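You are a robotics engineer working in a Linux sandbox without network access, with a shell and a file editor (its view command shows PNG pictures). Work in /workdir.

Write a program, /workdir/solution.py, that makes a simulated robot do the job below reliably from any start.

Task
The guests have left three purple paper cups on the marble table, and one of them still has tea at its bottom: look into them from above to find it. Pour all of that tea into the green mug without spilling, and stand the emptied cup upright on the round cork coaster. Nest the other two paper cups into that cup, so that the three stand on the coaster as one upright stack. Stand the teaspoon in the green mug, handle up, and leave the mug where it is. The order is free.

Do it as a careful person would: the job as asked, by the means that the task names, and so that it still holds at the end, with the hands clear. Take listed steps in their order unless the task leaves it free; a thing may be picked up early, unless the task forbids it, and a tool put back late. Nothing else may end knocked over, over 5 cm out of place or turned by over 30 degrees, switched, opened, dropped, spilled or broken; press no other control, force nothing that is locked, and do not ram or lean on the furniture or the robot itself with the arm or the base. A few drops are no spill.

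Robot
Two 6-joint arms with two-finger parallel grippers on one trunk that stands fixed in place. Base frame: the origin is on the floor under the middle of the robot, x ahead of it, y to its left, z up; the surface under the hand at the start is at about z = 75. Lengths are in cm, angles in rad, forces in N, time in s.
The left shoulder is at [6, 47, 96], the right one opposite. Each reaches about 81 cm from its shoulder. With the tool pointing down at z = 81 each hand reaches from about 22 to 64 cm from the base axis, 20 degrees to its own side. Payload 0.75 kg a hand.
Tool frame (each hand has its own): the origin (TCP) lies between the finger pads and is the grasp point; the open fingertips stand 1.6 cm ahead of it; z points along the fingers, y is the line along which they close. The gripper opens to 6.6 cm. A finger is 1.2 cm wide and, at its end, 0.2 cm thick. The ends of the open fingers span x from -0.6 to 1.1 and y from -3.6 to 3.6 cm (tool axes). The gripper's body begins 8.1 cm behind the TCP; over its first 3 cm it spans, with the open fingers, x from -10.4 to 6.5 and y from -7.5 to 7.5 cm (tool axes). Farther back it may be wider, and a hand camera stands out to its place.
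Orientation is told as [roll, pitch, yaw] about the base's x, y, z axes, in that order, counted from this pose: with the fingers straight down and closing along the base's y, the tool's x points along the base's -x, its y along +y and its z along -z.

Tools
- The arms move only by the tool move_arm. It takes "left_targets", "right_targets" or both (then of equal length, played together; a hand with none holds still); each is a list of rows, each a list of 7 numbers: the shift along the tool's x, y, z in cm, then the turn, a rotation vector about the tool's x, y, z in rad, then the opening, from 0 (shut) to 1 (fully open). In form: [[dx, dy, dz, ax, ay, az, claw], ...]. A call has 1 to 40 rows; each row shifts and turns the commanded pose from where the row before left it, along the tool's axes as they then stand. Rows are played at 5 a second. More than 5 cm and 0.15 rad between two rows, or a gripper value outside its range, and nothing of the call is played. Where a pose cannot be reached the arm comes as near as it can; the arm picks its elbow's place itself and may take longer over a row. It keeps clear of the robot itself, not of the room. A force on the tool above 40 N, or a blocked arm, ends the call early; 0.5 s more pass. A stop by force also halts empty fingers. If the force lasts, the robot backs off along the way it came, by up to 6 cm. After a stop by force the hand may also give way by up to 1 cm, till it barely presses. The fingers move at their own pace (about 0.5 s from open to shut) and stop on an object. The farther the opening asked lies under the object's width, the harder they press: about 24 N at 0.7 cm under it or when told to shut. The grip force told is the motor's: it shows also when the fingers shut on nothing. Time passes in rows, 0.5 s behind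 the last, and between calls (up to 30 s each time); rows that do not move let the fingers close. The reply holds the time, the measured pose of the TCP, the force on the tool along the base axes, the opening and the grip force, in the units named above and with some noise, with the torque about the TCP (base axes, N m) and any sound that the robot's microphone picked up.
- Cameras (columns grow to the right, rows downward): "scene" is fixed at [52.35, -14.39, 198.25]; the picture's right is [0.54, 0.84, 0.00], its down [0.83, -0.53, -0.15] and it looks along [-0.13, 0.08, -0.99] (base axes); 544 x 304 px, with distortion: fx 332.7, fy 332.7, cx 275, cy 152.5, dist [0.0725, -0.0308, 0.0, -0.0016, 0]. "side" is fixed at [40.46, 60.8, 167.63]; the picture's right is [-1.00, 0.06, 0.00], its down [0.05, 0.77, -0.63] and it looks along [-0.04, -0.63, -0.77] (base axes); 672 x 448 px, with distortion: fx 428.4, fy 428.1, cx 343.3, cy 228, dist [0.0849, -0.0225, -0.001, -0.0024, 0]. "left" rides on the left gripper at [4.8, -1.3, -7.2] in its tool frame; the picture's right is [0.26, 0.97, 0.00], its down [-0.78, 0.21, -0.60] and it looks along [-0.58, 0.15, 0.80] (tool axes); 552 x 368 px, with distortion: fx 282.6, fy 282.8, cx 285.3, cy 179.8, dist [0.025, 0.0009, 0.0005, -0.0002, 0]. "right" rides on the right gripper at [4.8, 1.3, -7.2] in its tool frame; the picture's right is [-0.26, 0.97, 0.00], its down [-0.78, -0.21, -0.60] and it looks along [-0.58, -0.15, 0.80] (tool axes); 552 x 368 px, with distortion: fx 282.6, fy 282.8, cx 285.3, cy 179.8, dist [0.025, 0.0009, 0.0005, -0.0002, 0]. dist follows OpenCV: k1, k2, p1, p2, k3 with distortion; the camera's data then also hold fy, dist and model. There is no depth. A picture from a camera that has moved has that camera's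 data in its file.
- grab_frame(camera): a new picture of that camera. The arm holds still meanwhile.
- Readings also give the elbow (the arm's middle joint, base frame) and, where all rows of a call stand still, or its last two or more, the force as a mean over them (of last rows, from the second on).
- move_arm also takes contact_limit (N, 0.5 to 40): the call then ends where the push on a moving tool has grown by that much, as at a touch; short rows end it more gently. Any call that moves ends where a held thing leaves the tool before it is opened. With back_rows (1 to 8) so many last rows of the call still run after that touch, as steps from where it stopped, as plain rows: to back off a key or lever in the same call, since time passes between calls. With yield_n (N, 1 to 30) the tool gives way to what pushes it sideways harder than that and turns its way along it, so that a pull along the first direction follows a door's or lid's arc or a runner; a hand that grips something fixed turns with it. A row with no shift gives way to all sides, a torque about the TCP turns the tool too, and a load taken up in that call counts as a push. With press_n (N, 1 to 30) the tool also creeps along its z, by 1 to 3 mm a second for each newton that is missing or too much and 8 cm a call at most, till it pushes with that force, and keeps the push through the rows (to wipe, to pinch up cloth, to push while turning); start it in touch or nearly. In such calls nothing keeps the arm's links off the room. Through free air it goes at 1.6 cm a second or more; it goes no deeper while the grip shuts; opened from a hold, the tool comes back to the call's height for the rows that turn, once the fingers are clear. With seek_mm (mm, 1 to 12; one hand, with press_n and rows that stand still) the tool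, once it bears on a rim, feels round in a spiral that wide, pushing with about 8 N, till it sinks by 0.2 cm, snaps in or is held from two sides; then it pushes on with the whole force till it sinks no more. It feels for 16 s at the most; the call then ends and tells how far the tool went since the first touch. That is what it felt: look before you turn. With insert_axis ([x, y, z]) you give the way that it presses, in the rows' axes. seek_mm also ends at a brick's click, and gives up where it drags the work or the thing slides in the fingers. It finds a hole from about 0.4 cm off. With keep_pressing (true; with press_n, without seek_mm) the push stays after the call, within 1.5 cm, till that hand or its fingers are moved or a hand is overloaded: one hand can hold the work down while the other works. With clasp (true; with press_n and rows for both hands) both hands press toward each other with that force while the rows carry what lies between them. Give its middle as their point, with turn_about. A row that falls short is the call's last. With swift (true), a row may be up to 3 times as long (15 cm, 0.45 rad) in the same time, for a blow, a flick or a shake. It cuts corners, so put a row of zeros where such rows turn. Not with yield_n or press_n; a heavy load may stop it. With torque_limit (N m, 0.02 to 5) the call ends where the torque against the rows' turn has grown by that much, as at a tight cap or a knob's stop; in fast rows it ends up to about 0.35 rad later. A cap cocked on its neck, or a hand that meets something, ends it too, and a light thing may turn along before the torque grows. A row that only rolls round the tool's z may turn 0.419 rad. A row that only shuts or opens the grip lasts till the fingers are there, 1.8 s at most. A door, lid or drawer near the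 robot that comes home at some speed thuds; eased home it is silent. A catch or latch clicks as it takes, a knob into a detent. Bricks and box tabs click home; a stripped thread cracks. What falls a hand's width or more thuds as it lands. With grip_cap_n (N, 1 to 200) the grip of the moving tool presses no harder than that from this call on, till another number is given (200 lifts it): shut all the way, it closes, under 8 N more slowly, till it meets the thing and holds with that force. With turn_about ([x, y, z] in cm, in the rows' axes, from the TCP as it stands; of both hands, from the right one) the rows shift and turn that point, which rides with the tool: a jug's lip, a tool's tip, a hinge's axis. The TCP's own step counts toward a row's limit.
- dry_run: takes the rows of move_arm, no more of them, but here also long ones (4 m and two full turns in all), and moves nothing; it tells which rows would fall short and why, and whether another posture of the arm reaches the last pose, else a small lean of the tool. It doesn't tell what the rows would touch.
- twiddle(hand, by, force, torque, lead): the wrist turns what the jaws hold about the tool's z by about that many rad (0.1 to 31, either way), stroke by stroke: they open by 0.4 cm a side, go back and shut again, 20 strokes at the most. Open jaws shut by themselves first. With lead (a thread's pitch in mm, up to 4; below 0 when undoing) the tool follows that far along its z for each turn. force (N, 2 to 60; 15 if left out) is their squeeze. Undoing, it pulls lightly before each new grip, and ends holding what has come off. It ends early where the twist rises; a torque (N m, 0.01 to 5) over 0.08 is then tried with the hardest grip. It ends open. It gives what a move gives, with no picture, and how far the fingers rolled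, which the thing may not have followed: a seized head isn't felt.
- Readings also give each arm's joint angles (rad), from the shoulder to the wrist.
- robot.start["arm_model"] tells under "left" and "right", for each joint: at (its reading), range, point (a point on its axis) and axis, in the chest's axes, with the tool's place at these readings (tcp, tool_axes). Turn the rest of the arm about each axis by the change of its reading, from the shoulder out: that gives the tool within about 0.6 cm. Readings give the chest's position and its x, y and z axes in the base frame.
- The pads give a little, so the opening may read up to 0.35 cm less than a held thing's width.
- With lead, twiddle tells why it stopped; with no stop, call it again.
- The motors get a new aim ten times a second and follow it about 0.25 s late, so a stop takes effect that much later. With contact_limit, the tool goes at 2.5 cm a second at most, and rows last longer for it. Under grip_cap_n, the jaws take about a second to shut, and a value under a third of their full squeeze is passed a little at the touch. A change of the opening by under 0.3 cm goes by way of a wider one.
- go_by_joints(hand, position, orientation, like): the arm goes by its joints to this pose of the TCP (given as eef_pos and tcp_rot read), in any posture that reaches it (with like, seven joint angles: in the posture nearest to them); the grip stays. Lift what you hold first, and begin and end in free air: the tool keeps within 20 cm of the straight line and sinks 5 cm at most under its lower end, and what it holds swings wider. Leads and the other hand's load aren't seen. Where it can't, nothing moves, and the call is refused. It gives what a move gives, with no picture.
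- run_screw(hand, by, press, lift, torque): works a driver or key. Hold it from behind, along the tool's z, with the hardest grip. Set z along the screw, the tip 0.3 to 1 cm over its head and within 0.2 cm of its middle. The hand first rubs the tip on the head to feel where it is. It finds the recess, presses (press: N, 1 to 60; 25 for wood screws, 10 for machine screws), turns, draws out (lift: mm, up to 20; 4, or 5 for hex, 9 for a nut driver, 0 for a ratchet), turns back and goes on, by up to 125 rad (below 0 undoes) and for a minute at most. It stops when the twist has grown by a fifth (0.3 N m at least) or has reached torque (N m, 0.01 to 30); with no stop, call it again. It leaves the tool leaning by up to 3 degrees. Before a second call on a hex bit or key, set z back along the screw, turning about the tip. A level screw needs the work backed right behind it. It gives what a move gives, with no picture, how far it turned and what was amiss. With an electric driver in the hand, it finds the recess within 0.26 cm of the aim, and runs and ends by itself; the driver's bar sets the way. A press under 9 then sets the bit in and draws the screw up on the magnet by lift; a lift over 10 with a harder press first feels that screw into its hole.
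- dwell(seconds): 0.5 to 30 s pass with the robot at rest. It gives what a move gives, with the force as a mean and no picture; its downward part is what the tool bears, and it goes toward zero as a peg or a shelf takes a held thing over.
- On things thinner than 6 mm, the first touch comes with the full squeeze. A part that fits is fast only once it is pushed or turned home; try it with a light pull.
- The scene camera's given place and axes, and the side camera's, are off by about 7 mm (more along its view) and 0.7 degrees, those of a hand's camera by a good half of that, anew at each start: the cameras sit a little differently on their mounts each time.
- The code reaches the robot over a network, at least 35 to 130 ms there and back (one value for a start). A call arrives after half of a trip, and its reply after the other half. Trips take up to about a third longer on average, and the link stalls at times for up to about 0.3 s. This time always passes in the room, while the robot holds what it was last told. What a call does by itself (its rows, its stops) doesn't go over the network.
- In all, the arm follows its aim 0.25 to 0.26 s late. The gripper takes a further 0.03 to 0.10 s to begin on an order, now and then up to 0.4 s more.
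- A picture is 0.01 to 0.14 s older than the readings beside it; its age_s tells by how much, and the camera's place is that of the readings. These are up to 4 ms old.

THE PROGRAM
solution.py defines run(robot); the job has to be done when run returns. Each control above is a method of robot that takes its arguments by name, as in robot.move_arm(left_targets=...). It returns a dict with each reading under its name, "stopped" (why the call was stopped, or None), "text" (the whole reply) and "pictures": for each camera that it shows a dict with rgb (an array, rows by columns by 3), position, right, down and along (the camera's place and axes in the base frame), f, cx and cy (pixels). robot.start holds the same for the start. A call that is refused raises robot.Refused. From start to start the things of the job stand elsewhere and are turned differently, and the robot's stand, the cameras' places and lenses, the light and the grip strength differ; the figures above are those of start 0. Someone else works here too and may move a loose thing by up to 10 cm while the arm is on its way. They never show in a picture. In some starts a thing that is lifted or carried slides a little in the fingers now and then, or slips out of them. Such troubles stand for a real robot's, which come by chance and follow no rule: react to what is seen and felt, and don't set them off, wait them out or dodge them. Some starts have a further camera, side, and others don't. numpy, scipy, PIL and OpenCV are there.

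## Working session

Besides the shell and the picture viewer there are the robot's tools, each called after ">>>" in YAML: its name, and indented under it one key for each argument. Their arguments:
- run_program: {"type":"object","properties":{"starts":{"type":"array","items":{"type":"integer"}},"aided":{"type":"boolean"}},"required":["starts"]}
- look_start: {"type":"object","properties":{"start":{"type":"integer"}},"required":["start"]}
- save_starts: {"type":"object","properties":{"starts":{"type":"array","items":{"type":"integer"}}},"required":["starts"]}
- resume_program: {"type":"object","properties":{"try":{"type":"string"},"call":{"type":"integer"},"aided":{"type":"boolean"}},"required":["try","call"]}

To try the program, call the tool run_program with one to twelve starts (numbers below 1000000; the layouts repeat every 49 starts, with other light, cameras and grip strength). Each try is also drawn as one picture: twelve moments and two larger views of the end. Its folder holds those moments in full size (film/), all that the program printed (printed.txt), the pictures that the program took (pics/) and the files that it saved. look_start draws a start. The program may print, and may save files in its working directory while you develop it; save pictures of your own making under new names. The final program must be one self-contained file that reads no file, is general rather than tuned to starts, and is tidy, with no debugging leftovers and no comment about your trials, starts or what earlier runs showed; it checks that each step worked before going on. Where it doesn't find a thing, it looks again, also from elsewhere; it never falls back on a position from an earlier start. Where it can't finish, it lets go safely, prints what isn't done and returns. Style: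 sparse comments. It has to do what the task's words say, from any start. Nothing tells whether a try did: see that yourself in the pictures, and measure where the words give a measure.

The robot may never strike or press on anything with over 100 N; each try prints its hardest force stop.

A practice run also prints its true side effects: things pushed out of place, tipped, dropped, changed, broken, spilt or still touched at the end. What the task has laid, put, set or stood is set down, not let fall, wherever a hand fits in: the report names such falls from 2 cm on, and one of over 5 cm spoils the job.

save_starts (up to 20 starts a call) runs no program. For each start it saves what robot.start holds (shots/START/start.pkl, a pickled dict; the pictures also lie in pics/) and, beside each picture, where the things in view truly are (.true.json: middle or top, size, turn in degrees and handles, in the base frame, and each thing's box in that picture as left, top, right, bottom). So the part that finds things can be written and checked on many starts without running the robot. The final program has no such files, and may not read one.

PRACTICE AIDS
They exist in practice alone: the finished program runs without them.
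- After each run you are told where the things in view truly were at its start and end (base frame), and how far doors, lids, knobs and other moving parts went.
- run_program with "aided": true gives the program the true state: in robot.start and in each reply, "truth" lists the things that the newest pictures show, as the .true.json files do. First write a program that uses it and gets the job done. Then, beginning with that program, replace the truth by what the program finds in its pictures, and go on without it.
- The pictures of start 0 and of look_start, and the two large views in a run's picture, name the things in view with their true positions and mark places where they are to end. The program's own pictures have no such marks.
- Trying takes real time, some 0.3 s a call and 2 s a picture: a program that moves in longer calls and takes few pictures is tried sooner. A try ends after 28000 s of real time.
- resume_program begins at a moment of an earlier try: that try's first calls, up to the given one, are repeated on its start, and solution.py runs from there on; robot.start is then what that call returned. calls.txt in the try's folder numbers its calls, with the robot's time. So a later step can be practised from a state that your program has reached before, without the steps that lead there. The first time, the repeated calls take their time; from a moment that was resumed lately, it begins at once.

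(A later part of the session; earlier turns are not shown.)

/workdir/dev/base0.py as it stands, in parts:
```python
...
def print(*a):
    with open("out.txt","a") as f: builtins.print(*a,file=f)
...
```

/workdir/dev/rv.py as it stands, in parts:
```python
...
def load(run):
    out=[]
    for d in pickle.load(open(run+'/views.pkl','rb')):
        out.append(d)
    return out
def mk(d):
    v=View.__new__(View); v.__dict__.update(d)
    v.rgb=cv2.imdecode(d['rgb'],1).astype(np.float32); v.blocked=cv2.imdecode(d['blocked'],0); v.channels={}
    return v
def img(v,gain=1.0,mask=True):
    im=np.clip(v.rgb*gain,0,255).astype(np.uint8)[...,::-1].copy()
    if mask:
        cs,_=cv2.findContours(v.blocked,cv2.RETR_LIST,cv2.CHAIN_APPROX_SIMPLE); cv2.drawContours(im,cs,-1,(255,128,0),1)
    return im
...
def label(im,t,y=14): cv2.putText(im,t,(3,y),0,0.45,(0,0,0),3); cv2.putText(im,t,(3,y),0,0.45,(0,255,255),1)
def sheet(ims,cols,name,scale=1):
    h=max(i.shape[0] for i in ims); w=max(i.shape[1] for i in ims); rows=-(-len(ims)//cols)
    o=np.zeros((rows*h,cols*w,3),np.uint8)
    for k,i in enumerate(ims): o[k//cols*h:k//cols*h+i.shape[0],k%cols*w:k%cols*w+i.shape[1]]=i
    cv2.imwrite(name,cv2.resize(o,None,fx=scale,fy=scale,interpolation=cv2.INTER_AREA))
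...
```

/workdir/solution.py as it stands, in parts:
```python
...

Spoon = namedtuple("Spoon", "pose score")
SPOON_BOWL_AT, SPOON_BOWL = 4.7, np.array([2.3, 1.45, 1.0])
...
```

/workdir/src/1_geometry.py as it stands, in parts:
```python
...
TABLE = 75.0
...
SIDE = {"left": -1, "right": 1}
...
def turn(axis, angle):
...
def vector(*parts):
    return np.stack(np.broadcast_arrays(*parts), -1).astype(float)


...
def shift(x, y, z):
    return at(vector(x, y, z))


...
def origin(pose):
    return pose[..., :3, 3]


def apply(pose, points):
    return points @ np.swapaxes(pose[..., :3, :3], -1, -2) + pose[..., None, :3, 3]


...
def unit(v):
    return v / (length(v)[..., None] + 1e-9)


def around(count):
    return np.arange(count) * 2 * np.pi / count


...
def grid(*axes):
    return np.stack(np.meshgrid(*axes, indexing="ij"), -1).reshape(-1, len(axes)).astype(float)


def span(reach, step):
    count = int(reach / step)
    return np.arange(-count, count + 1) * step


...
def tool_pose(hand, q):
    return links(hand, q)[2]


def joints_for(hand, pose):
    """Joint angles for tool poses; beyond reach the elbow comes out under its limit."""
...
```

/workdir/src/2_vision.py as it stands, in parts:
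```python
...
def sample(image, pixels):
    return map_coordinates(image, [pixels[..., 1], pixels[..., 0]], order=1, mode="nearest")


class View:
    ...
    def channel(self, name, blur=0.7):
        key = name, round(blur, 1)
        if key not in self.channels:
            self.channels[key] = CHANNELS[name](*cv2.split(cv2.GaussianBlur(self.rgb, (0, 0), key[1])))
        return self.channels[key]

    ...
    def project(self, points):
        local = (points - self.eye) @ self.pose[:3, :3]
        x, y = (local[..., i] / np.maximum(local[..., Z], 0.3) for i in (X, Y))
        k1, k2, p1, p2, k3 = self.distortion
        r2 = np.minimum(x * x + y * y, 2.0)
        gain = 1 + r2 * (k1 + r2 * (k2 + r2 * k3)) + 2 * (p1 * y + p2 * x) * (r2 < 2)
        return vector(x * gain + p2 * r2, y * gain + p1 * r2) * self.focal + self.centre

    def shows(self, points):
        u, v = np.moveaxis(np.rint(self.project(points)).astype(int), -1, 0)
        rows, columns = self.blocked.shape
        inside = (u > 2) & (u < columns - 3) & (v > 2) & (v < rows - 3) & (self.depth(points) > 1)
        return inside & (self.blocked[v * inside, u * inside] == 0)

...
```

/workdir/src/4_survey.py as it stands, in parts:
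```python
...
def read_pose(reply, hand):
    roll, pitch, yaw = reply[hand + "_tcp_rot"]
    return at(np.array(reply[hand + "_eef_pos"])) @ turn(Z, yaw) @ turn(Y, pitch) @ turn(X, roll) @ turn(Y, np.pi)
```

View /workdir/v/a.png

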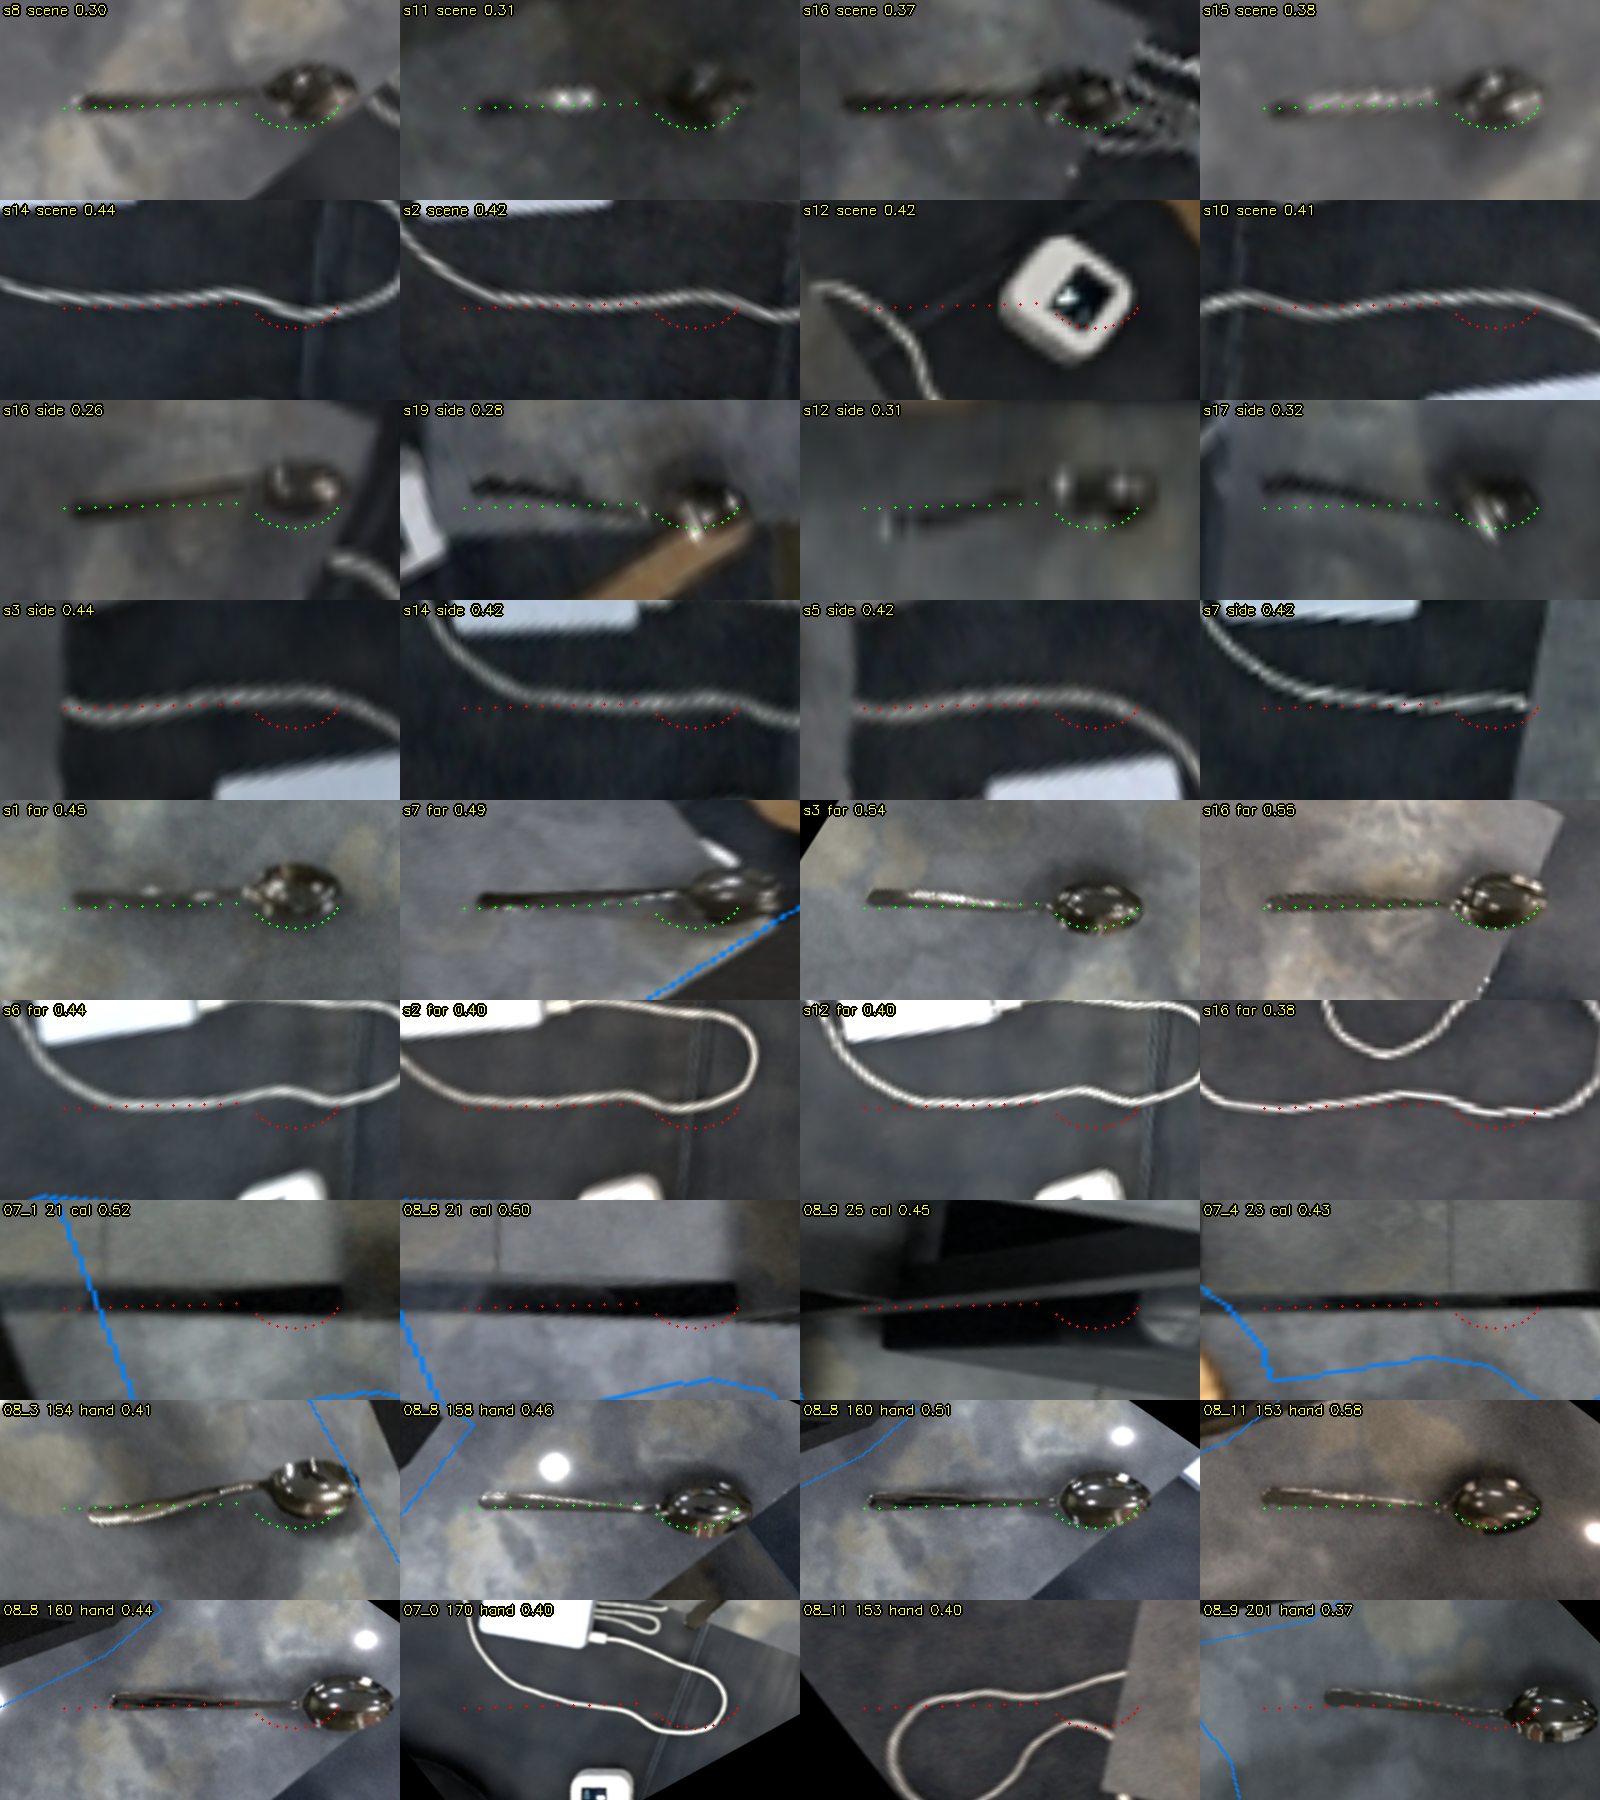

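```bash
cd /workdir && cat > src/3_spoon.py <<'E'

Spoon = namedtuple("Spoon", "pose score")
SPOON_BOWL_AT, SPOON_TIP = 4.75, 7.0


def spoon_outline():
    """Half of a lying spoon's outline as complex numbers, its normals and heights: first the bowl, then the handle."""
    rim, along = np.exp(1j * np.linspace(0.3, 2.6, 12)), np.linspace(1.8, -6.8, 12)
    points = np.r_[SPOON_BOWL_AT + 2.25 * rim.real + 1.42j * rim.imag, along + 1j * np.interp(along, [-6, 2], [0.4, 0.18])]
    normals = np.r_[rim.real / 2.25 + 1j * rim.imag / 1.42, np.full(12, 1j)]
    return points, normals / np.abs(normals), np.r_[np.full(12, 1.05), np.interp(along, [-5, 2], [0.25, 1.2])]


def disc(size):
    return cv2.getStructuringElement(cv2.MORPH_ELLIPSE, (size, size))


class SpoonFinder:
    """Looks for a dark, glinting bowl and a handle that stand out from calm marble on both sides."""

    CELL, HEIGHT = 0.1, TABLE + 1.0
    POINTS, NORMALS, HEIGHTS = spoon_outline()
    BOWL, HANDLE = np.s_[:12], np.s_[12:]

    def __init__(self, view, low, high):
        self.low, self.eye = complex(*low), view.eye
        ys, xs = (np.arange(low[i], high[i], self.CELL) for i in (Y, X))
        cells = vector(xs[None], ys[:, None], self.HEIGHT)
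        self.places = xs[None] + 1j * ys[:, None]
        self.light = np.log(sample(view.channel("light", 0.5), view.project(cells)) + 15)
        self.shown = np.pad((view.shows(cells) & (unit(view.eye - cells)[..., Z] > 0.3))[1:-1, 1:-1], 1)
        self.glints = cv2.dilate(cv2.morphologyEx(self.light, cv2.MORPH_TOPHAT, disc(15)), disc(9))
        self.layers = np.where(self.shown, [cv2.erode(self.light, disc(5)), cv2.dilate(self.light, disc(5)), self.glints], np.nan)

    def levels(self, part, outwards, places, headings):
        """The darkest and the lightest level and the glint near the outline, shaped (pose, side, point)."""
        eye = complex(*self.eye[:2])
        parallax = (self.eye[Z] - self.HEIGHT) / (self.eye[Z] - TABLE - self.HEIGHTS[part])
        points = self.POINTS[part] + outwards * self.NORMALS[part]
        points = places[:, None, None] + headings[:, None, None] * np.array([points, points.conj()])
        spots = (eye + (points - eye) * parallax - self.low) / self.CELL
        rows, columns = (np.clip(np.rint(a).astype(int), 0, n - 1) for a, n in zip((spots.imag, spots.real), self.shown.shape))
        return self.layers[:, rows, columns]

    def agreement(self, part, places, headings):
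        (low_in, high_in, _), (low_out, high_out, _) = (self.levels(part, d, places, headings) for d in (-0.25, 0.65))
        low, high = low_out.min(1, keepdims=True), high_out.max(1, keepdims=True)
        contrast = np.maximum(low - low_in, 0) + np.maximum(high_in - high, 0)
        share = np.nan_to_num(contrast / (contrast + high - low + 0.08))
        if part == self.HANDLE:
            return np.sqrt(share.max(1).reshape(-1, 3, 4).mean(-1)).mean(-1) ** 2
        low_core, _, glint = self.levels(part, -0.8, places, headings)
        dark, glint = (np.nan_to_num(np.clip(a, 0, 1)).mean((1, 2)) for a in ((low_out - low_core) / 0.25, glint / 0.25))
        return share.min(1).mean(-1) * dark * glint

    def best_of(self, places, headings):
        places, headings = (a.ravel() for a in np.broadcast_arrays(places, headings))
        score = np.sqrt(self.agreement(self.BOWL, places, headings) * self.agreement(self.HANDLE, places, headings))
        best = np.argmax(score)
        return places[best], headings[best], score[best]

    def likely_bowls(self, count):
        dark = cv2.morphologyEx(cv2.erode(self.light, disc(5)), cv2.MORPH_BLACKHAT, np.ones((45, 45), np.uint8))
        blob = np.prod([cv2.GaussianBlur(self.shown * np.minimum(a, 0.5), (0, 0), 8) for a in (dark, self.glints)], 0)
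        peaks = blob == cv2.dilate(blob, disc(9))
        return self.places[peaks][np.argsort(-blob[peaks])[:count]]

    def spoons(self):
        """Likely spoons, best first; a pose's x runs from the handle to the bowl."""
        def square(reach, step):
            return (span(reach, step)[:, None] + 1j * span(reach, step)).reshape(-1, 1)

        found, headings = [], np.exp(1j * around(120))
        for centre in self.likely_bowls(30):
            place, heading, _ = self.best_of(centre + square(0.8, 0.4) - headings * SPOON_BOWL_AT, headings)
            place, heading, score = self.best_of(place + square(0.5, 0.1), heading * np.exp(1j * span(0.06, 0.015)))
            found.append(Spoon(shift(place.real, place.imag, TABLE) @ turn(Z, np.angle(heading)), score))
        return sorted(found, key=lambda spoon: -spoon.score)

E
python3 dev/t_sp2.py scene side far cal hand
```

```text
scene ranks [0, 0, 0, 0, 0, 0, 0, 0, 0, 0, 0, 0, 0, 0, 0, 0, 0, 0, 0, 0]
  true  0.27 0.28 0.31 0.32 0.33 0.36 0.37 0.38 0.39 0.39 0.40 0.40 0.42 0.44 0.45 0.46 0.48 0.49 0.53 0.54
  false 0.33 0.27 0.26 0.25 0.24 0.22 0.21 0.21 0.20 0.20 0.20 0.19 0.19 0.18 0.18 0.18
side ranks [0, 0, 0, 0, 0, 0, 0, 0, 0, 0, 0, 0, 0, 0, 1, 0, 0]
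  true  0.23 0.24 0.25 0.25 0.26 0.27 0.28 0.30 0.31 0.32 0.36 0.38 0.40 0.41 0.45 0.47 0.64
  false 0.27 0.26 0.25 0.25 0.24 0.22 0.22 0.21 0.21 0.21 0.20 0.20 0.20 0.20 0.20 0.18
far ranks [0, 0, 0, 0, 0, 0, 0, 0, 0, 0, 0]
  true  0.33 0.41 0.52 0.52 0.54 0.54 0.56 0.57 0.59 0.61 0.68
  false 0.29 0.27 0.25 0.25 0.25 0.25 0.24 0.24 0.22 0.22 0.21 0.21 0.21 0.20 0.20 0.19
cal ranks []
  true  
  false 0.38 0.35 0.32 0.30 0.29 0.29 0.27 0.27 0.26 0.24 0.24 0.21 0.20 0.20 0.20 0.20
hand ranks [0, 0, 0, 0, 0, 0, 0, 0, 0, 0, 0, 0, 0]
  true  0.32 0.42 0.48 0.48 0.51 0.54 0.55 0.56 0.57 0.59 0.63 0.66 0.68
  false 0.32 0.27 0.26 0.26 0.26 0.25 0.25 0.25 0.23 0.23 0.22 0.22 0.22 0.22 0.17 0.14
99.32105255126953
```

View /workdir/v/a.png

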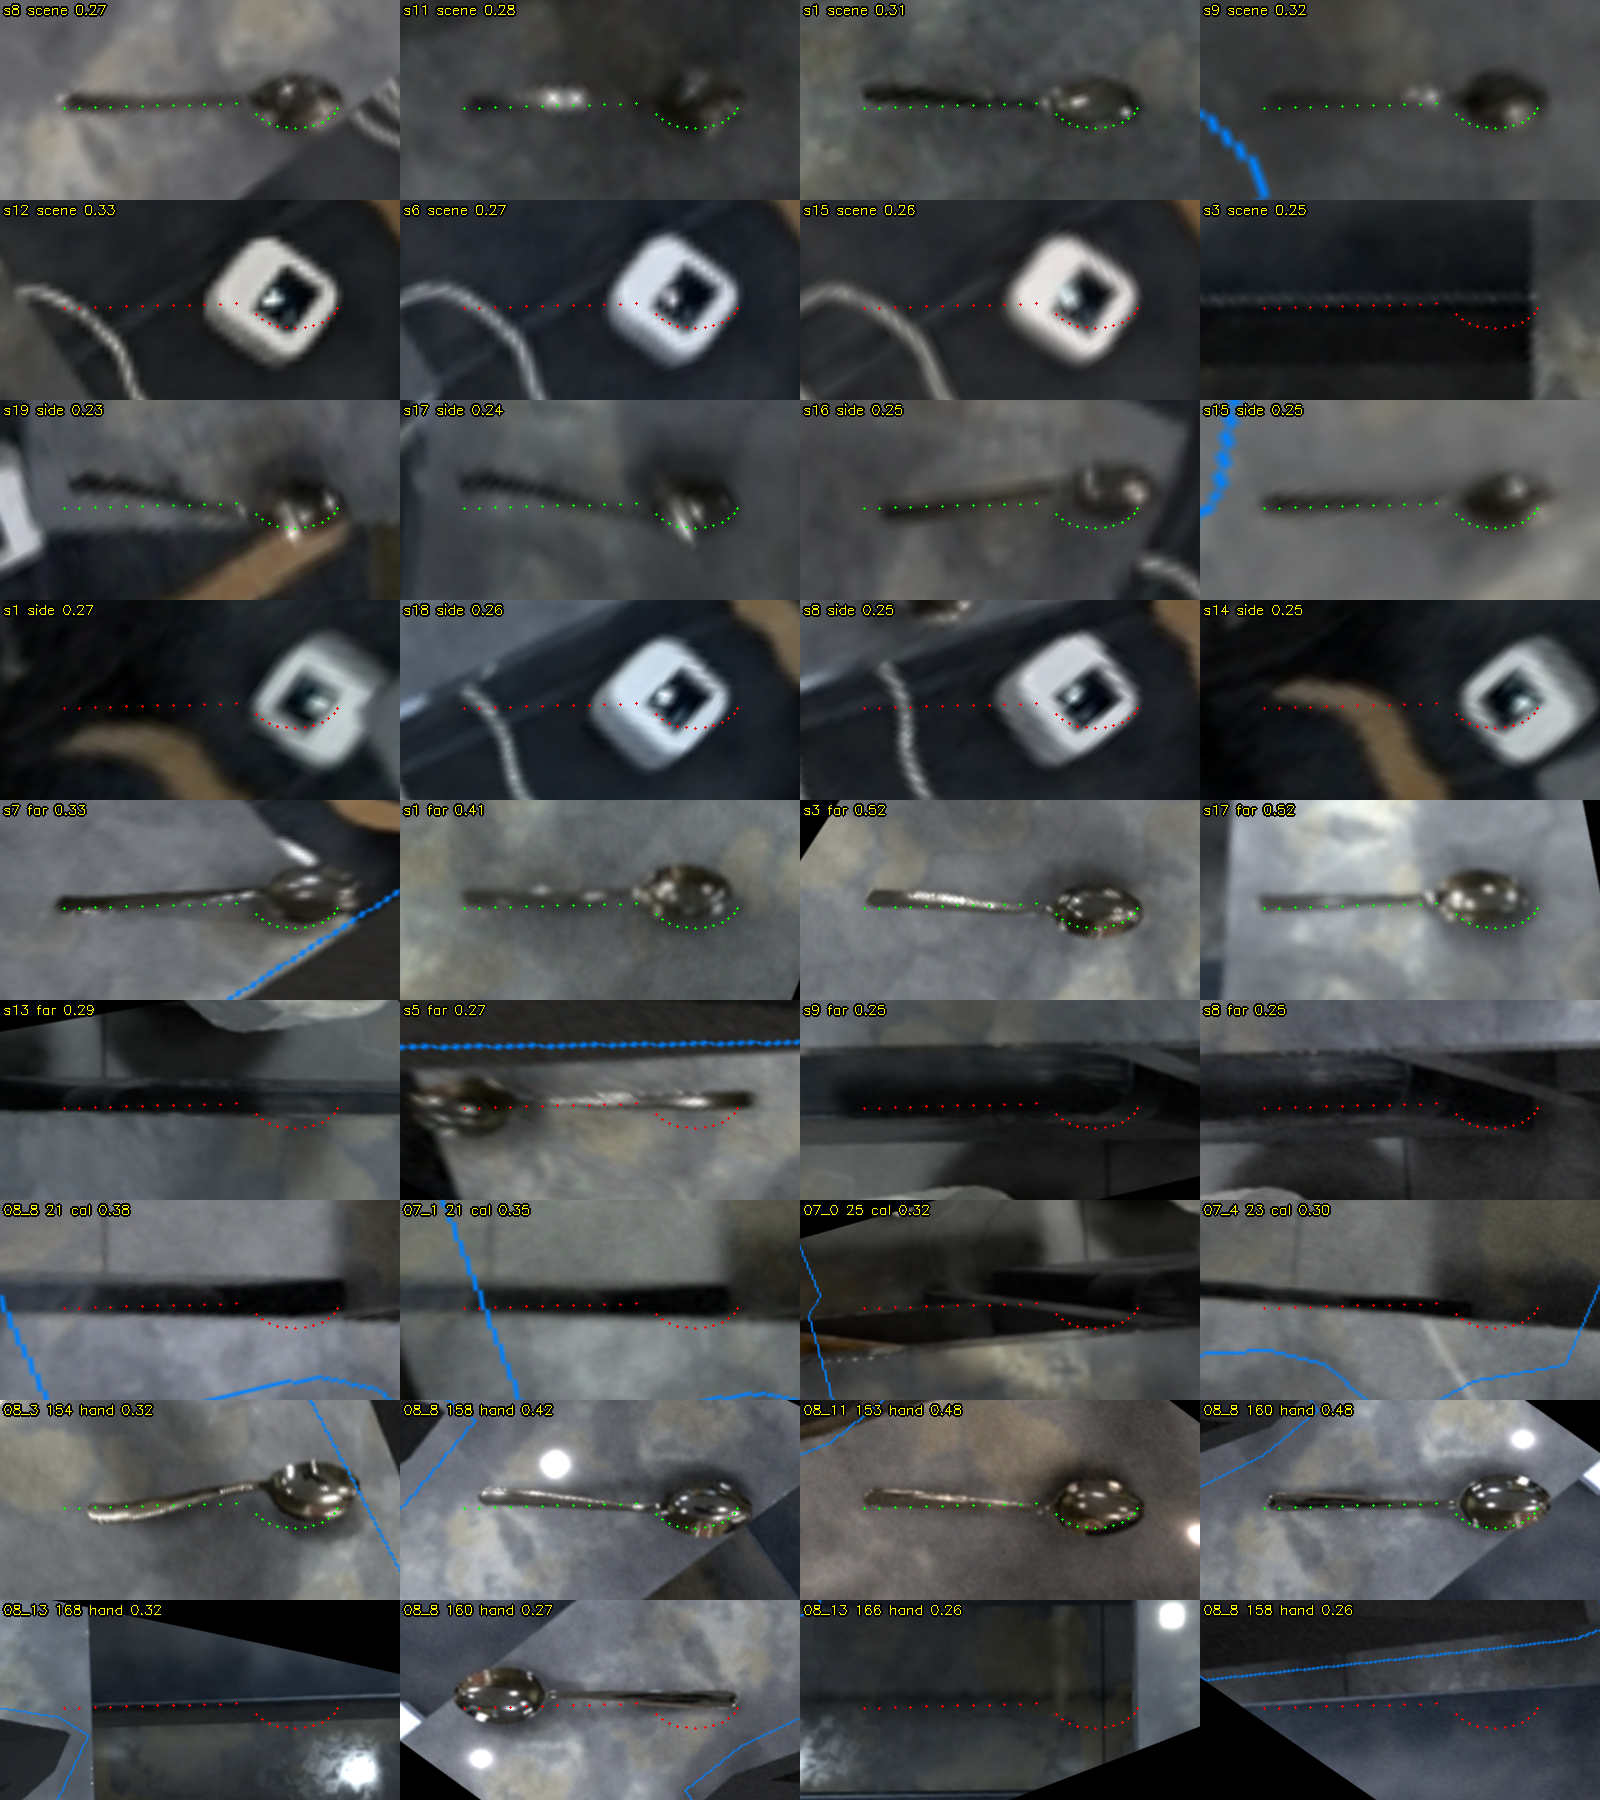

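```bash
cd /workdir && cat > /tmp/a.py <<'E'
import sys; sys.path+=['/workdir/dev','/workdir']
from rv import *
ims=[]
for run in ('007_start0','007_start1','008_start9'):
    L=[d for d in load('runs/'+run) if any('spoon' in w for w in d['why']) and 'find_spoon' not in d['why']]
    L=[d for d in L if d['camera'] in SIDE][2:]
    for d in L[:4]+L[-1:]:
        v=mk(d); im=img(v,1.3); label(im,'%s %d %s %s'%(run,d['n'],d['camera'],d['why'][-1])); ims.append(im)
sheet(ims,5,'v/a.png',0.7)
E
python3 /tmp/a.py; for s in 2 3 4 5 8 9 10 11 12 13 14; do echo "== $s"; grep -E "in hand|> pick" runs/008_start$s/out.txt | awk '{ if ($3==">") printf "\n  "; else printf "%s/%s ", $8,$11}' | tr -d ']'; echo; done; sed -n '/nest_one/,$p' runs/008_start4/out.txt | cut -c1-170 | head -60
```

```text
== 2

  13.81/-0.3 14.26/0.6 14.24/-0.1 14.21/0.1 14.24/-0.1 14.25/-0.0 14.23/0.4 14.23/0.1 14.25/0.1 14.17/-0.3 14.17/0.1 
  14.46/1.0 14.16/-0.4 14.17/0.1 14.22/-0.3 14.26/-0.2 
  14.49/1.0 14.50/-0.2 14.52/-0.1 14.42/0.2 14.45/0.0 
== 3

  14.35/0.6 14.37/-0.1 14.34/-0.1 14.37/-0.0 14.36/-0.1 14.36/-0.0 14.41/0.2 14.39/-0.1 14.24/-0.2 14.33/0.5 14.29/-0.0 
  14.55/0.7 14.60/-0.1 14.54/0.0 14.58/-0.0 14.61/-0.1 
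  14.78/0.2 14.64/-0.3 14.68/0.2 14.66/0.4 14.70/-0.0 
== 4

  13.85/0.4 13.86/-0.5 13.85/-0.0 13.82/0.1 13.82/-0.1 13.85/0.0 13.78/0.3 13.83/-0.0 13.64/-0.8 13.77/1.3 13.81/-0.2 
  14.39/0.1 13.75/-0.3 13.75/0.1 13.72/0.0 13.67/0.3 
  14.64/1.0 14.71/-0.1 14.66/0.2 14.74/-0.4 14.73/-0.0 
== 5

  13.79/0.0 13.75/0.1 13.81/-0.4 13.74/0.1 13.75/0.1 13.80/-0.2 13.83/0.2 13.78/0.1 13.84/-0.2 13.82/0.2 13.86/-0.1 
  14.65/1.1 14.64/0.1 14.63/0.0 14.62/0.1 14.60/0.1 
  14.45/0.0 14.61/0.4 14.65/-0.1 14.59/0.1 14.61/-0.0 
== 8

  13.73/-0.3 13.81/-0.0 13.72/-0.1 13.77/-0.0 13.74/-0.0 13.75/-0.1 13.75/0.2 13.81/0.0 13.78/-0.0 13.82/0.1 13.80/-0.1 
  14.71/1.0 14.42/-0.9 14.75/1.1 14.72/0.2 14.73/-0.1 
  14.39/0.4 14.51/0.3 14.44/0.2 14.40/-0.1 14.42/-0.1 
== 9

  
  14.00/-0.2 14.41/-0.2 14.35/0.4 
  14.12/0.2 13.90/0.5 13.89/0.1 13.90/-0.0 13.90/-0.1 13.83/-0.1 13.84/0.1 13.87/0.3 13.87/-0.1 14.03/-0.8 14.08/0.1 
  14.72/0.9 14.61/-0.5 14.66/-0.0 
  14.90/1.1 14.90/0.1 14.88/0.1 14.84/0.0 14.89/-0.0 
  14.47/0.6 14.43/-0.4 14.51/0.1 14.09/-1.7 14.30/0.8 
== 10

  13.87/-0.4 13.86/0.2 13.92/0.0 13.92/0.0 13.86/-0.2 13.88/0.1 13.92/0.1 13.91/0.2 13.83/0.1 13.87/-0.4 13.81/-0.1 
  14.12/0.0 14.20/-0.2 14.20/0.0 
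  14.69/1.3 14.67/-0.4 14.62/0.1 14.69/0.3 14.65/0.1 
  14.52/-0.2 14.51/0.2 14.50/-0.0 14.48/-0.1 14.42/0.2 
== 11

  13.85/-0.2 13.76/-0.1 13.79/-0.1 13.81/0.1 13.74/0.0 13.86/0.1 13.78/-0.3 13.83/0.2 13.85/-0.0 13.84/0.2 13.81/-0.1 
  14.84/0.8 14.85/0.3 14.86/-0.1 14.90/-0.2 14.91/-0.1 
  14.40/0.8 14.39/0.1 14.39/-0.0 14.40/-0.1 14.43/-0.1 
== 12

  14.36/0.9 14.41/-0.2 14.43/0.0 14.45/-0.2 14.42/0.1 14.44/0.1 14.45/0.1 14.44/0.1 14.45/0.2 14.40/-0.4 14.41/0.1 
  14.79/1.2 14.83/-0.1 14.81/-0.1 14.85/-0.1 14.79/0.1 
  14.34/0.4 14.32/-0.1 14.24/-1.2 14.48/1.2 14.41/0.4 
== 13

  13.76/0.3 13.72/0.1 13.75/-0.3 13.77/-0.1 13.74/0.1 13.76/0.3 13.73/-0.3 13.75/0.1 13.74/0.1 13.77/-0.3 13.79/0.3 
  14.60/0.9 14.73/-0.2 14.71/0.1 
  14.46/0.1 14.40/-0.6 14.47/0.7 14.16/-1.4 14.05/-0.5 
  14.50/0.0 14.60/0.0 14.59/0.1 14.55/0.3 14.63/-0.3 
== 14

  14.29/-0.3 14.44/-0.2 14.43/-0.0 14.46/-0.0 14.44/-0.0 14.44/-0.1 14.42/0.4 14.47/-0.0 14.44/0.2 14.38/-0.2 14.35/0.1 
  14.36/0.5 14.34/0.3 14.31/-0.1 
  14.13/0.8 14.18/-0.3 14.16/0.1 14.20/-0.0 14.18/0.1 
  14.36/0.7 14.45/-0.2 14.43/0.0 14.40/-0.1 14.40/0.1 
 88   172  > nest_one
 88   172   > pick cup 
 88   172    plan ('left', 'lean -0.00')
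 90   188    settle left [0.03 0.15 -0.00] -> [0.03 0.15 -0.00] 0 q [-0.1 0.2 1.8 0.0 1.3 1.9] F [-0 1 6]
 91   188    sight left cup False [38.7 48.9 75.0] err [-0.04 0.32]  
 92   188    sight scene cup True [38.7 48.9 75.0] err [-0.04 0.32] sur 0.4 seen 0.69 sup 0.88 
 95   193    settle left [0.14 0.14 0.04] -> [-0.12 -0.05 -0.12] 2 q [-0.1 0.2 1.9 0.0 1.2 1.9] F [2 2 -8]
 96   193    sight left cup True [38.6 48.9 75.0] err [-0.05 0.32] sur 1.3 seen 0.56 sup 0.80 
 98   197    settle left [-0.08 -0.12 -0.14] -> [-0.08 -0.12 -0.14] 0 q [-0.1 0.2 1.8 0.0 1.2 2.0] F [-0 1 -9]
 99   197    in hand: pinch [-4.27 -0.25 14.39] turned [3.4 0.1 -1.8] tilt 3.1 true 3 err [-0.23 0.30 -0.10] open 0.06 32.1
 99   197   > bring 
102   203    in hand: pinch [-4.17 -0.25 13.75] turned [0.0 -0.3 1.1] tilt 0.5 true 1 err [-0.09 0.28 -0.01] open 0.0 30.6
103   203    sight left cup None [32.0 33.8 75.6] err [-0.02 0.20]  ([75.6, 91.1], 0)
104   203    sight scene cup True [32.0 33.8 75.6] err [-0.01 0.20] sur 0.6 seen 0.53 sup 0.92 ([75.6, 91.1], 0)
106   206   settle left [0.05 0.07 0.18] -> [-0.00 -0.01 -0.12] 1 q [0.4 -0.0 1.6 -0.0 1.7 2.0] F [11 -5 5]
107   206   in hand: pinch [-4.20 -0.25 13.75] turned [0.1 0.1 -0.3] tilt 0.1 true 0 err [-0.05 0.31 0.03] open 0.0 30.7
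108   209   settle left [0.13 -0.02 0.05] -> [0.13 -0.02 0.05] 0 q [0.4 -0.0 1.8 -0.0 1.4 2.0] F [1 -0 6]
109   209   in hand: pinch [-4.21 -0.25 13.72] turned [-0.1 0.0 -0.3] tilt 0.4 true 1 err [-0.04 0.33 0.02] open 0.0 30.3
110   212   settle left [0.07 0.02 0.09] -> [0.07 0.02 0.09] 0 q [0.4 0.0 1.9 -0.0 1.3 2.0] F [2 -0 6]
111   212   in hand: pinch [-4.19 -0.25 13.67] turned [-0.4 0.3 0.3] tilt 0.7 true 0 err [-0.02 0.35 0.06] open 0.0 30.8
112   214   settle left [0.05 0.00 0.02] -> [0.05 0.00 0.02] 0 q [0.4 0.1 1.9 -0.0 1.2 2.0] F [1 -2 6]
112   214   > release
113   216    ** MOVED used paper cup [58.3 25.  82.7] -> [31.3 33.9 85.2] tilt 0
115   219   sight left cup True [31.2 34.1 77.4] err [-0.05 0.19] sur 1.7 seen 0.79 sup 1.00 ([77.4, 92.9], 0)
115   219  > nest_one
115   219   > pick cup 
115   219    plan ('left', 'lean -0.00')
116   226    settle left [-0.03 0.20 -0.13] -> [-0.03 0.20 -0.13] 0 q [0.5 0.7 1.0 -0.1 1.5 -0.6] F [-21 11 -4]
117   226    sight left cup True [58.4 25.4 75.0] err [0.12 0.38] sur 0.6 seen 0.81 sup 0.99 
119   229    settle left [-0.07 0.18 -0.16] -> [0.01 -0.06 0.02] 1 q [0.5 0.7 1.1 -0.1 1.3 -0.5] F [-20 11 -2]
120   229    sight left cup True [58.4 25.4 75.0] err [0.11 0.39] sur 0.7 seen 0.55 sup 0.94 
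123   235    settle left [-0.07 -0.07 -0.97] -> [0.02 -0.06 0.15] 1 q [0.5 0.7 1.0 -0.1 1.4 -0.5] F [23 -13 0]
124   235    in hand: pinch [-4.34 -0.25 14.64] turned [-0.0 1.0 1.8] tilt 0.9 true 1 err [0.17 0.42 0.01] open 0.1 33.0
124   235   > bring 
127   241    in hand: pinch [-4.35 -0.25 14.71] turned [0.3 -0.1 -0.1] tilt 1.2 true 1 err [0.09 0.31 -0.06] open 0.1 33.0
128   241    sight left cup True [31.2 34.1 77.3] err [-0.13 0.20] sur 1.9 seen 0.39 sup 0.92 ([77.4, 92.9], 0)
130   244   settle left [-0.02 -0.21 0.80] -> [0.04 0.03 -0.03] 1 q [0.7 -0.3 1.8 -0.1 1.6 -0.1] F [-2 -2 7]
131   244   in hand: pinch [-4.39 -0.25 14.66] turned [-0.2 0.2 -0.4] tilt 0.7 true 1 err [0.12 0.26 -0.06] open 0.1 33.0
132   247   settle left [0.07 -0.01 -0.07] -> [0.07 -0.01 -0.07] 0 q [0.7 -0.3 2.0 -0.1 1.4 -0.1] F [0 1 7]
133   247   in hand: pinch [-4.35 -0.25 14.74] turned [0.3 -0.4 -0.7] tilt 0.4 true 1 err [0.15 0.32 -0.09] open 0.1 33.1
136   252   settle left [0.20 0.11 -0.09] -> [-0.13 -0.05 -0.03] 2 q [0.7 -0.2 2.1 -0.1 1.2 -0.0] F [-6 5 -3]
137   252   in hand: pinch [-4.33 -0.25 14.73] turned [-0.4 -0.0 0.0] tilt 0.2 true 1 err [0.18 0.30 -0.09] open 0.1 32.7
138   254   settle left [-0.00 -0.08 0.09] -> [-0.00 -0.08 0.09] 0 q [0.7 -0.2 2.2 -0.1 1.1 -0.0] F [1 1 7]
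138   254   > release
141   260   sight left cup False [31.2 34.1 78.8] err [0.17 0.40]  ([79.2, 94.7], 0)
142   260   sight scene cup None [31.2 34.1 78.8] err [0.17 0.40]  ([79.2, 94.7], 0)
143   260   sight side cup True [31.0 33.8 79.1] err [0.03 0.09] sur 0.9 seen 1.00 sup 0.93 ([79.2, 94.7], 0)
143   260  > stand_spoon
148   275   spoons ['scene', 'side'] [('[40.6 -31.7]', 122, 0.22), ('[26.3 2.1]', 92, 0.21), ('[26.3 1.8]', -93, 0.21)] (array([ 40.3, -32.6,  75.7]), 121.0)
152   281   spoons ['right', 'right'] [('[13.9 -12.9]', -5, 0.27), ('[40.5 -32.1]', 121, 0.21), ('[23.9 -18.7]', -59, 0.14)] (array([ 40.3, -32.6,  75.7]), 121.0)
152   281   SETBACK stand_spoon no way to take the spoon to the mug
152   281  Traceback (most recent call last):
  File "solution.py", line 1477, in run
    try: _run(_Robot(robot))
         ~~~~^^^^^^^^^^^^^^^
  File "solution.py", line 1391, in run
    job.stand_spoon()
    ~~~~~~~~~~~~~~~^^
  File "solution.py", line 1431, in g
    try: r=f(*a,**k)
```

View /workdir/v/a.png

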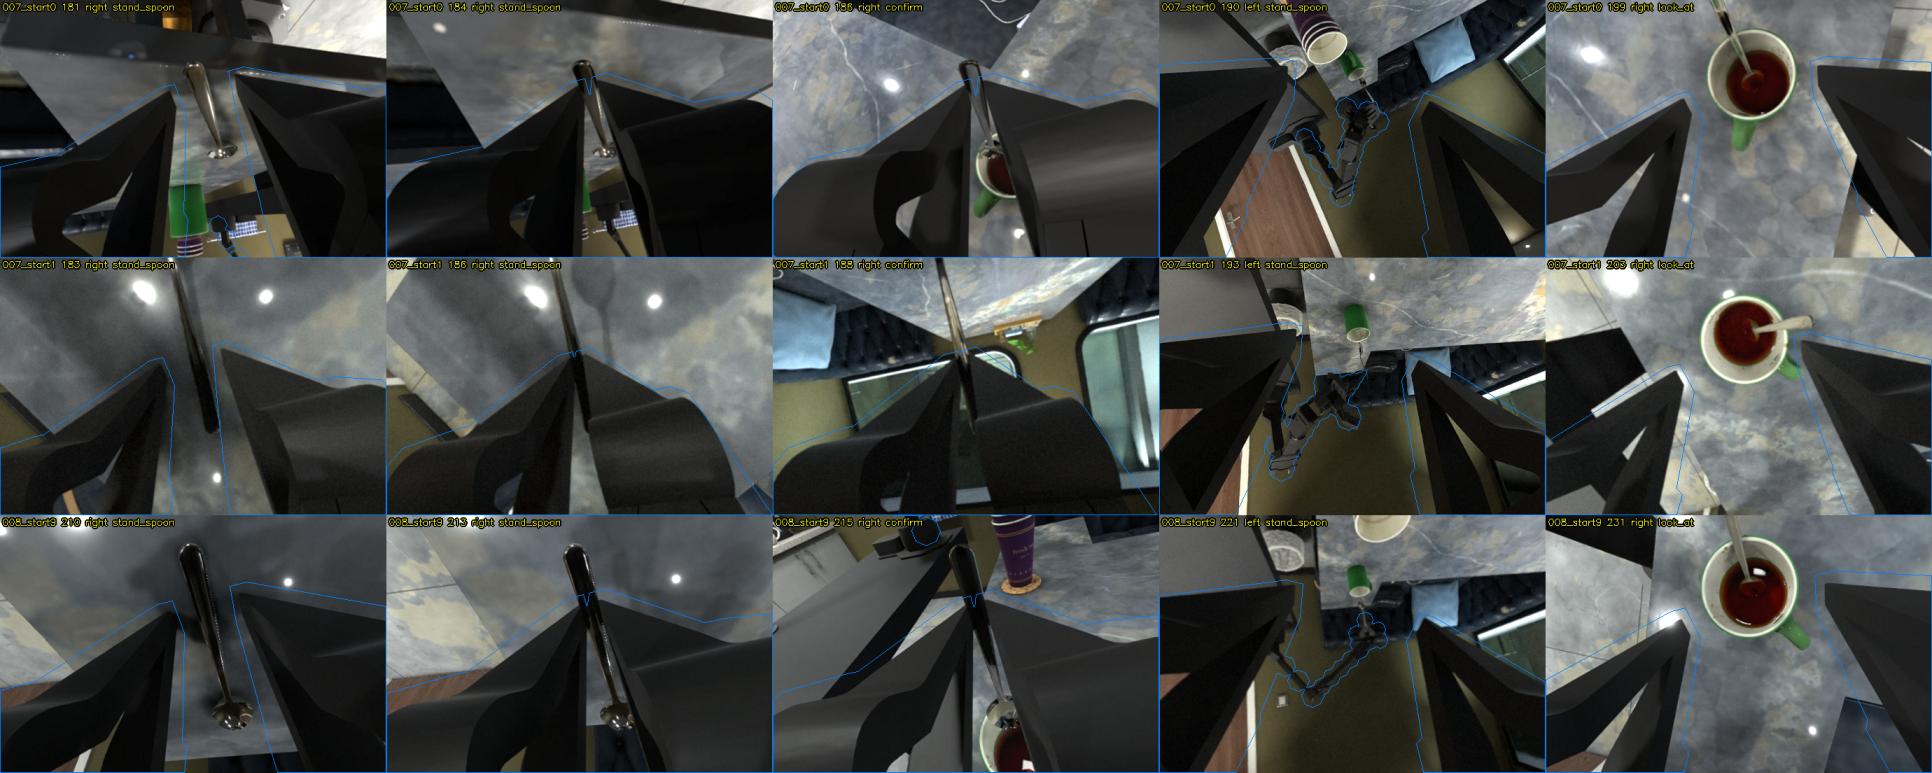

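```bash
cd /workdir && grep -E "cal right|^15[4-9]|^16[0-1]" runs/008_start3/out.txt | cut -c1-200; cat > /tmp/a.py <<'E'
import sys; sys.path+=['/workdir/dev','/workdir']
from rv import *
L=pickle.load(open('runs/008_start3/log.pkl','rb'))
V=[d for d in load('runs/008_start3') if d['n']==159][0]
T=V['arms']['right'][0]; off=joints_for('right',T)-joints_for('right',read_pose(L[158][2],'right'))
np.set_printoptions(precision=2,suppress=True)
for n in range(155,163):
    name,kw,r=L[n]
    if name!='move_arm': continue
    P=tool_pose('right',joints_for('right',read_pose(r,'right'))+off)
    print(n,len(kw['right_targets']),P[:3,:3]@np.sum(kw['right_targets'],0)[:3],origin(P),'tips',apply(P,grid([-.6,.6],[-1.6,1.6],[1.6]))[:,2],r['right_ft_force'],r['right_opening'])
print([t for t in V['truth'] if t['name']=='teaspoon'])
print(L[162][2]['text'])
E
python3 /tmp/a.py
```

```text
 25    46   cal right [-0.8 -0.5 0.4 3.4 -0.0 -2.1 0.1 0.1 -0.1 -0.1] [0.2 0.3 0.3 0.1 0.2 0.4 0.3 0.4 0.2 0.2] [-0.04 -0.05 -0.32] [0.12 0.12 0.16] 18
154   268   spoons ['right', 'right'] [('[39.2 -40.1]', -45, 0.15), ('[64.1 -29.8]', 0, 0.14), ('[54.9 -49.8]', 88, 0.11)] (array([ 39.4, -40.9,  75.7]), -45.0)
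158   280   settle right [-0.05 -0.22 0.04] -> [0.04 -0.10 0.00] 1 q [0.7 0.3 2.4 -1.0 0.6 2.3] F [-1 -0 5]
155 36 [ 1.67  8.3  -4.04] [ 35.91 -37.22  82.44] tips [81.42 81.37 80.79 80.74] [10.1, 8.1, -7.8] 3.21
157 6 [-0.5  -0.05 -4.96] [ 35.89 -37.08  78.52] tips [77.49 77.45 76.86 76.82] [-2.0, 0.0, 6.7] 3.21
158 3 [ 0.08  0.25 -0.03] [ 35.98 -36.96  78.48] tips [77.43 77.43 76.8  76.8 ] [-0.6, -0.5, 5.3] 3.21
160 7 [ 0.2   0.28 -1.84] [ 36.04 -36.82  76.98] tips [75.92 75.96 75.29 75.33] [-13.5, -2.7, 22.2] 3.35
161 3 [-0.13 -0.06 -0.37] [ 36.06 -36.79  76.97] tips [75.92 75.95 75.28 75.31] [-19.3, -6.6, 32.9] 3.38
162 3 [-0.12 -0.12 -0.36] [ 36.07 -36.72  76.99] tips [75.95 75.96 75.31 75.32] [-1.0, 7.0, 5.5] 3.43
[{'name': 'teaspoon', 'centre': [39.4, -40.9, 75.7], 'size': [14.0, 2.9, 1.4], 'yaw': -45.0, 'tilt': 0, 'foot_top_z': [75.0, 76.4], 'handles': [[38.0, -39.5, 75.7]]}]
time: 284.0
left_eef_pos: [30.53, 44.98, 116.35]
left_tcp_rot: [0.58, -0.297, -2.199]
left_ft_force: [1.1, 1.4, 4.4]
left_torque: [0.08, 0.15, -0.06]
left_opening: 6.59
left_gripper_force: 0.1
left_joint angles: [-0.422, -0.489, 0.0, 1.822, 0.644, 1.7, -2.41]
left_elbow: [-2.12, 43.41, 125.29]
right_eef_pos: [36.73, -36.12, 77.06]
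right_tcp_rot: [0.021, -0.579, -0.742]
right_ft_force: [-1.0, 7.0, 5.5]
right_torque: [-0.02, 0.43, -0.16]
right_opening: 3.43
right_gripper_force: 2.7
right_joint angles: [0.675, 0.394, 0.0, 2.347, -1.168, 0.623, 2.461]
right_elbow: [19.32, -36.39, 121.39]
right joints allow a turn about the tool's z of: [0.524, -5.411]
chest position: [-0.04, 0.01, 96.01]
chest axes: [[1.0, 0.0, 0.0005], [0.0, 1.0, -0.0002], [-0.0005, 0.0002, 1.0]]
stops so far: 1, the hardest at 40 N
stopped in row 3 (right hand): the force on the tool passed its limit at 40 N (the readings are from after the stop); the commanded pose is now the measured one
```

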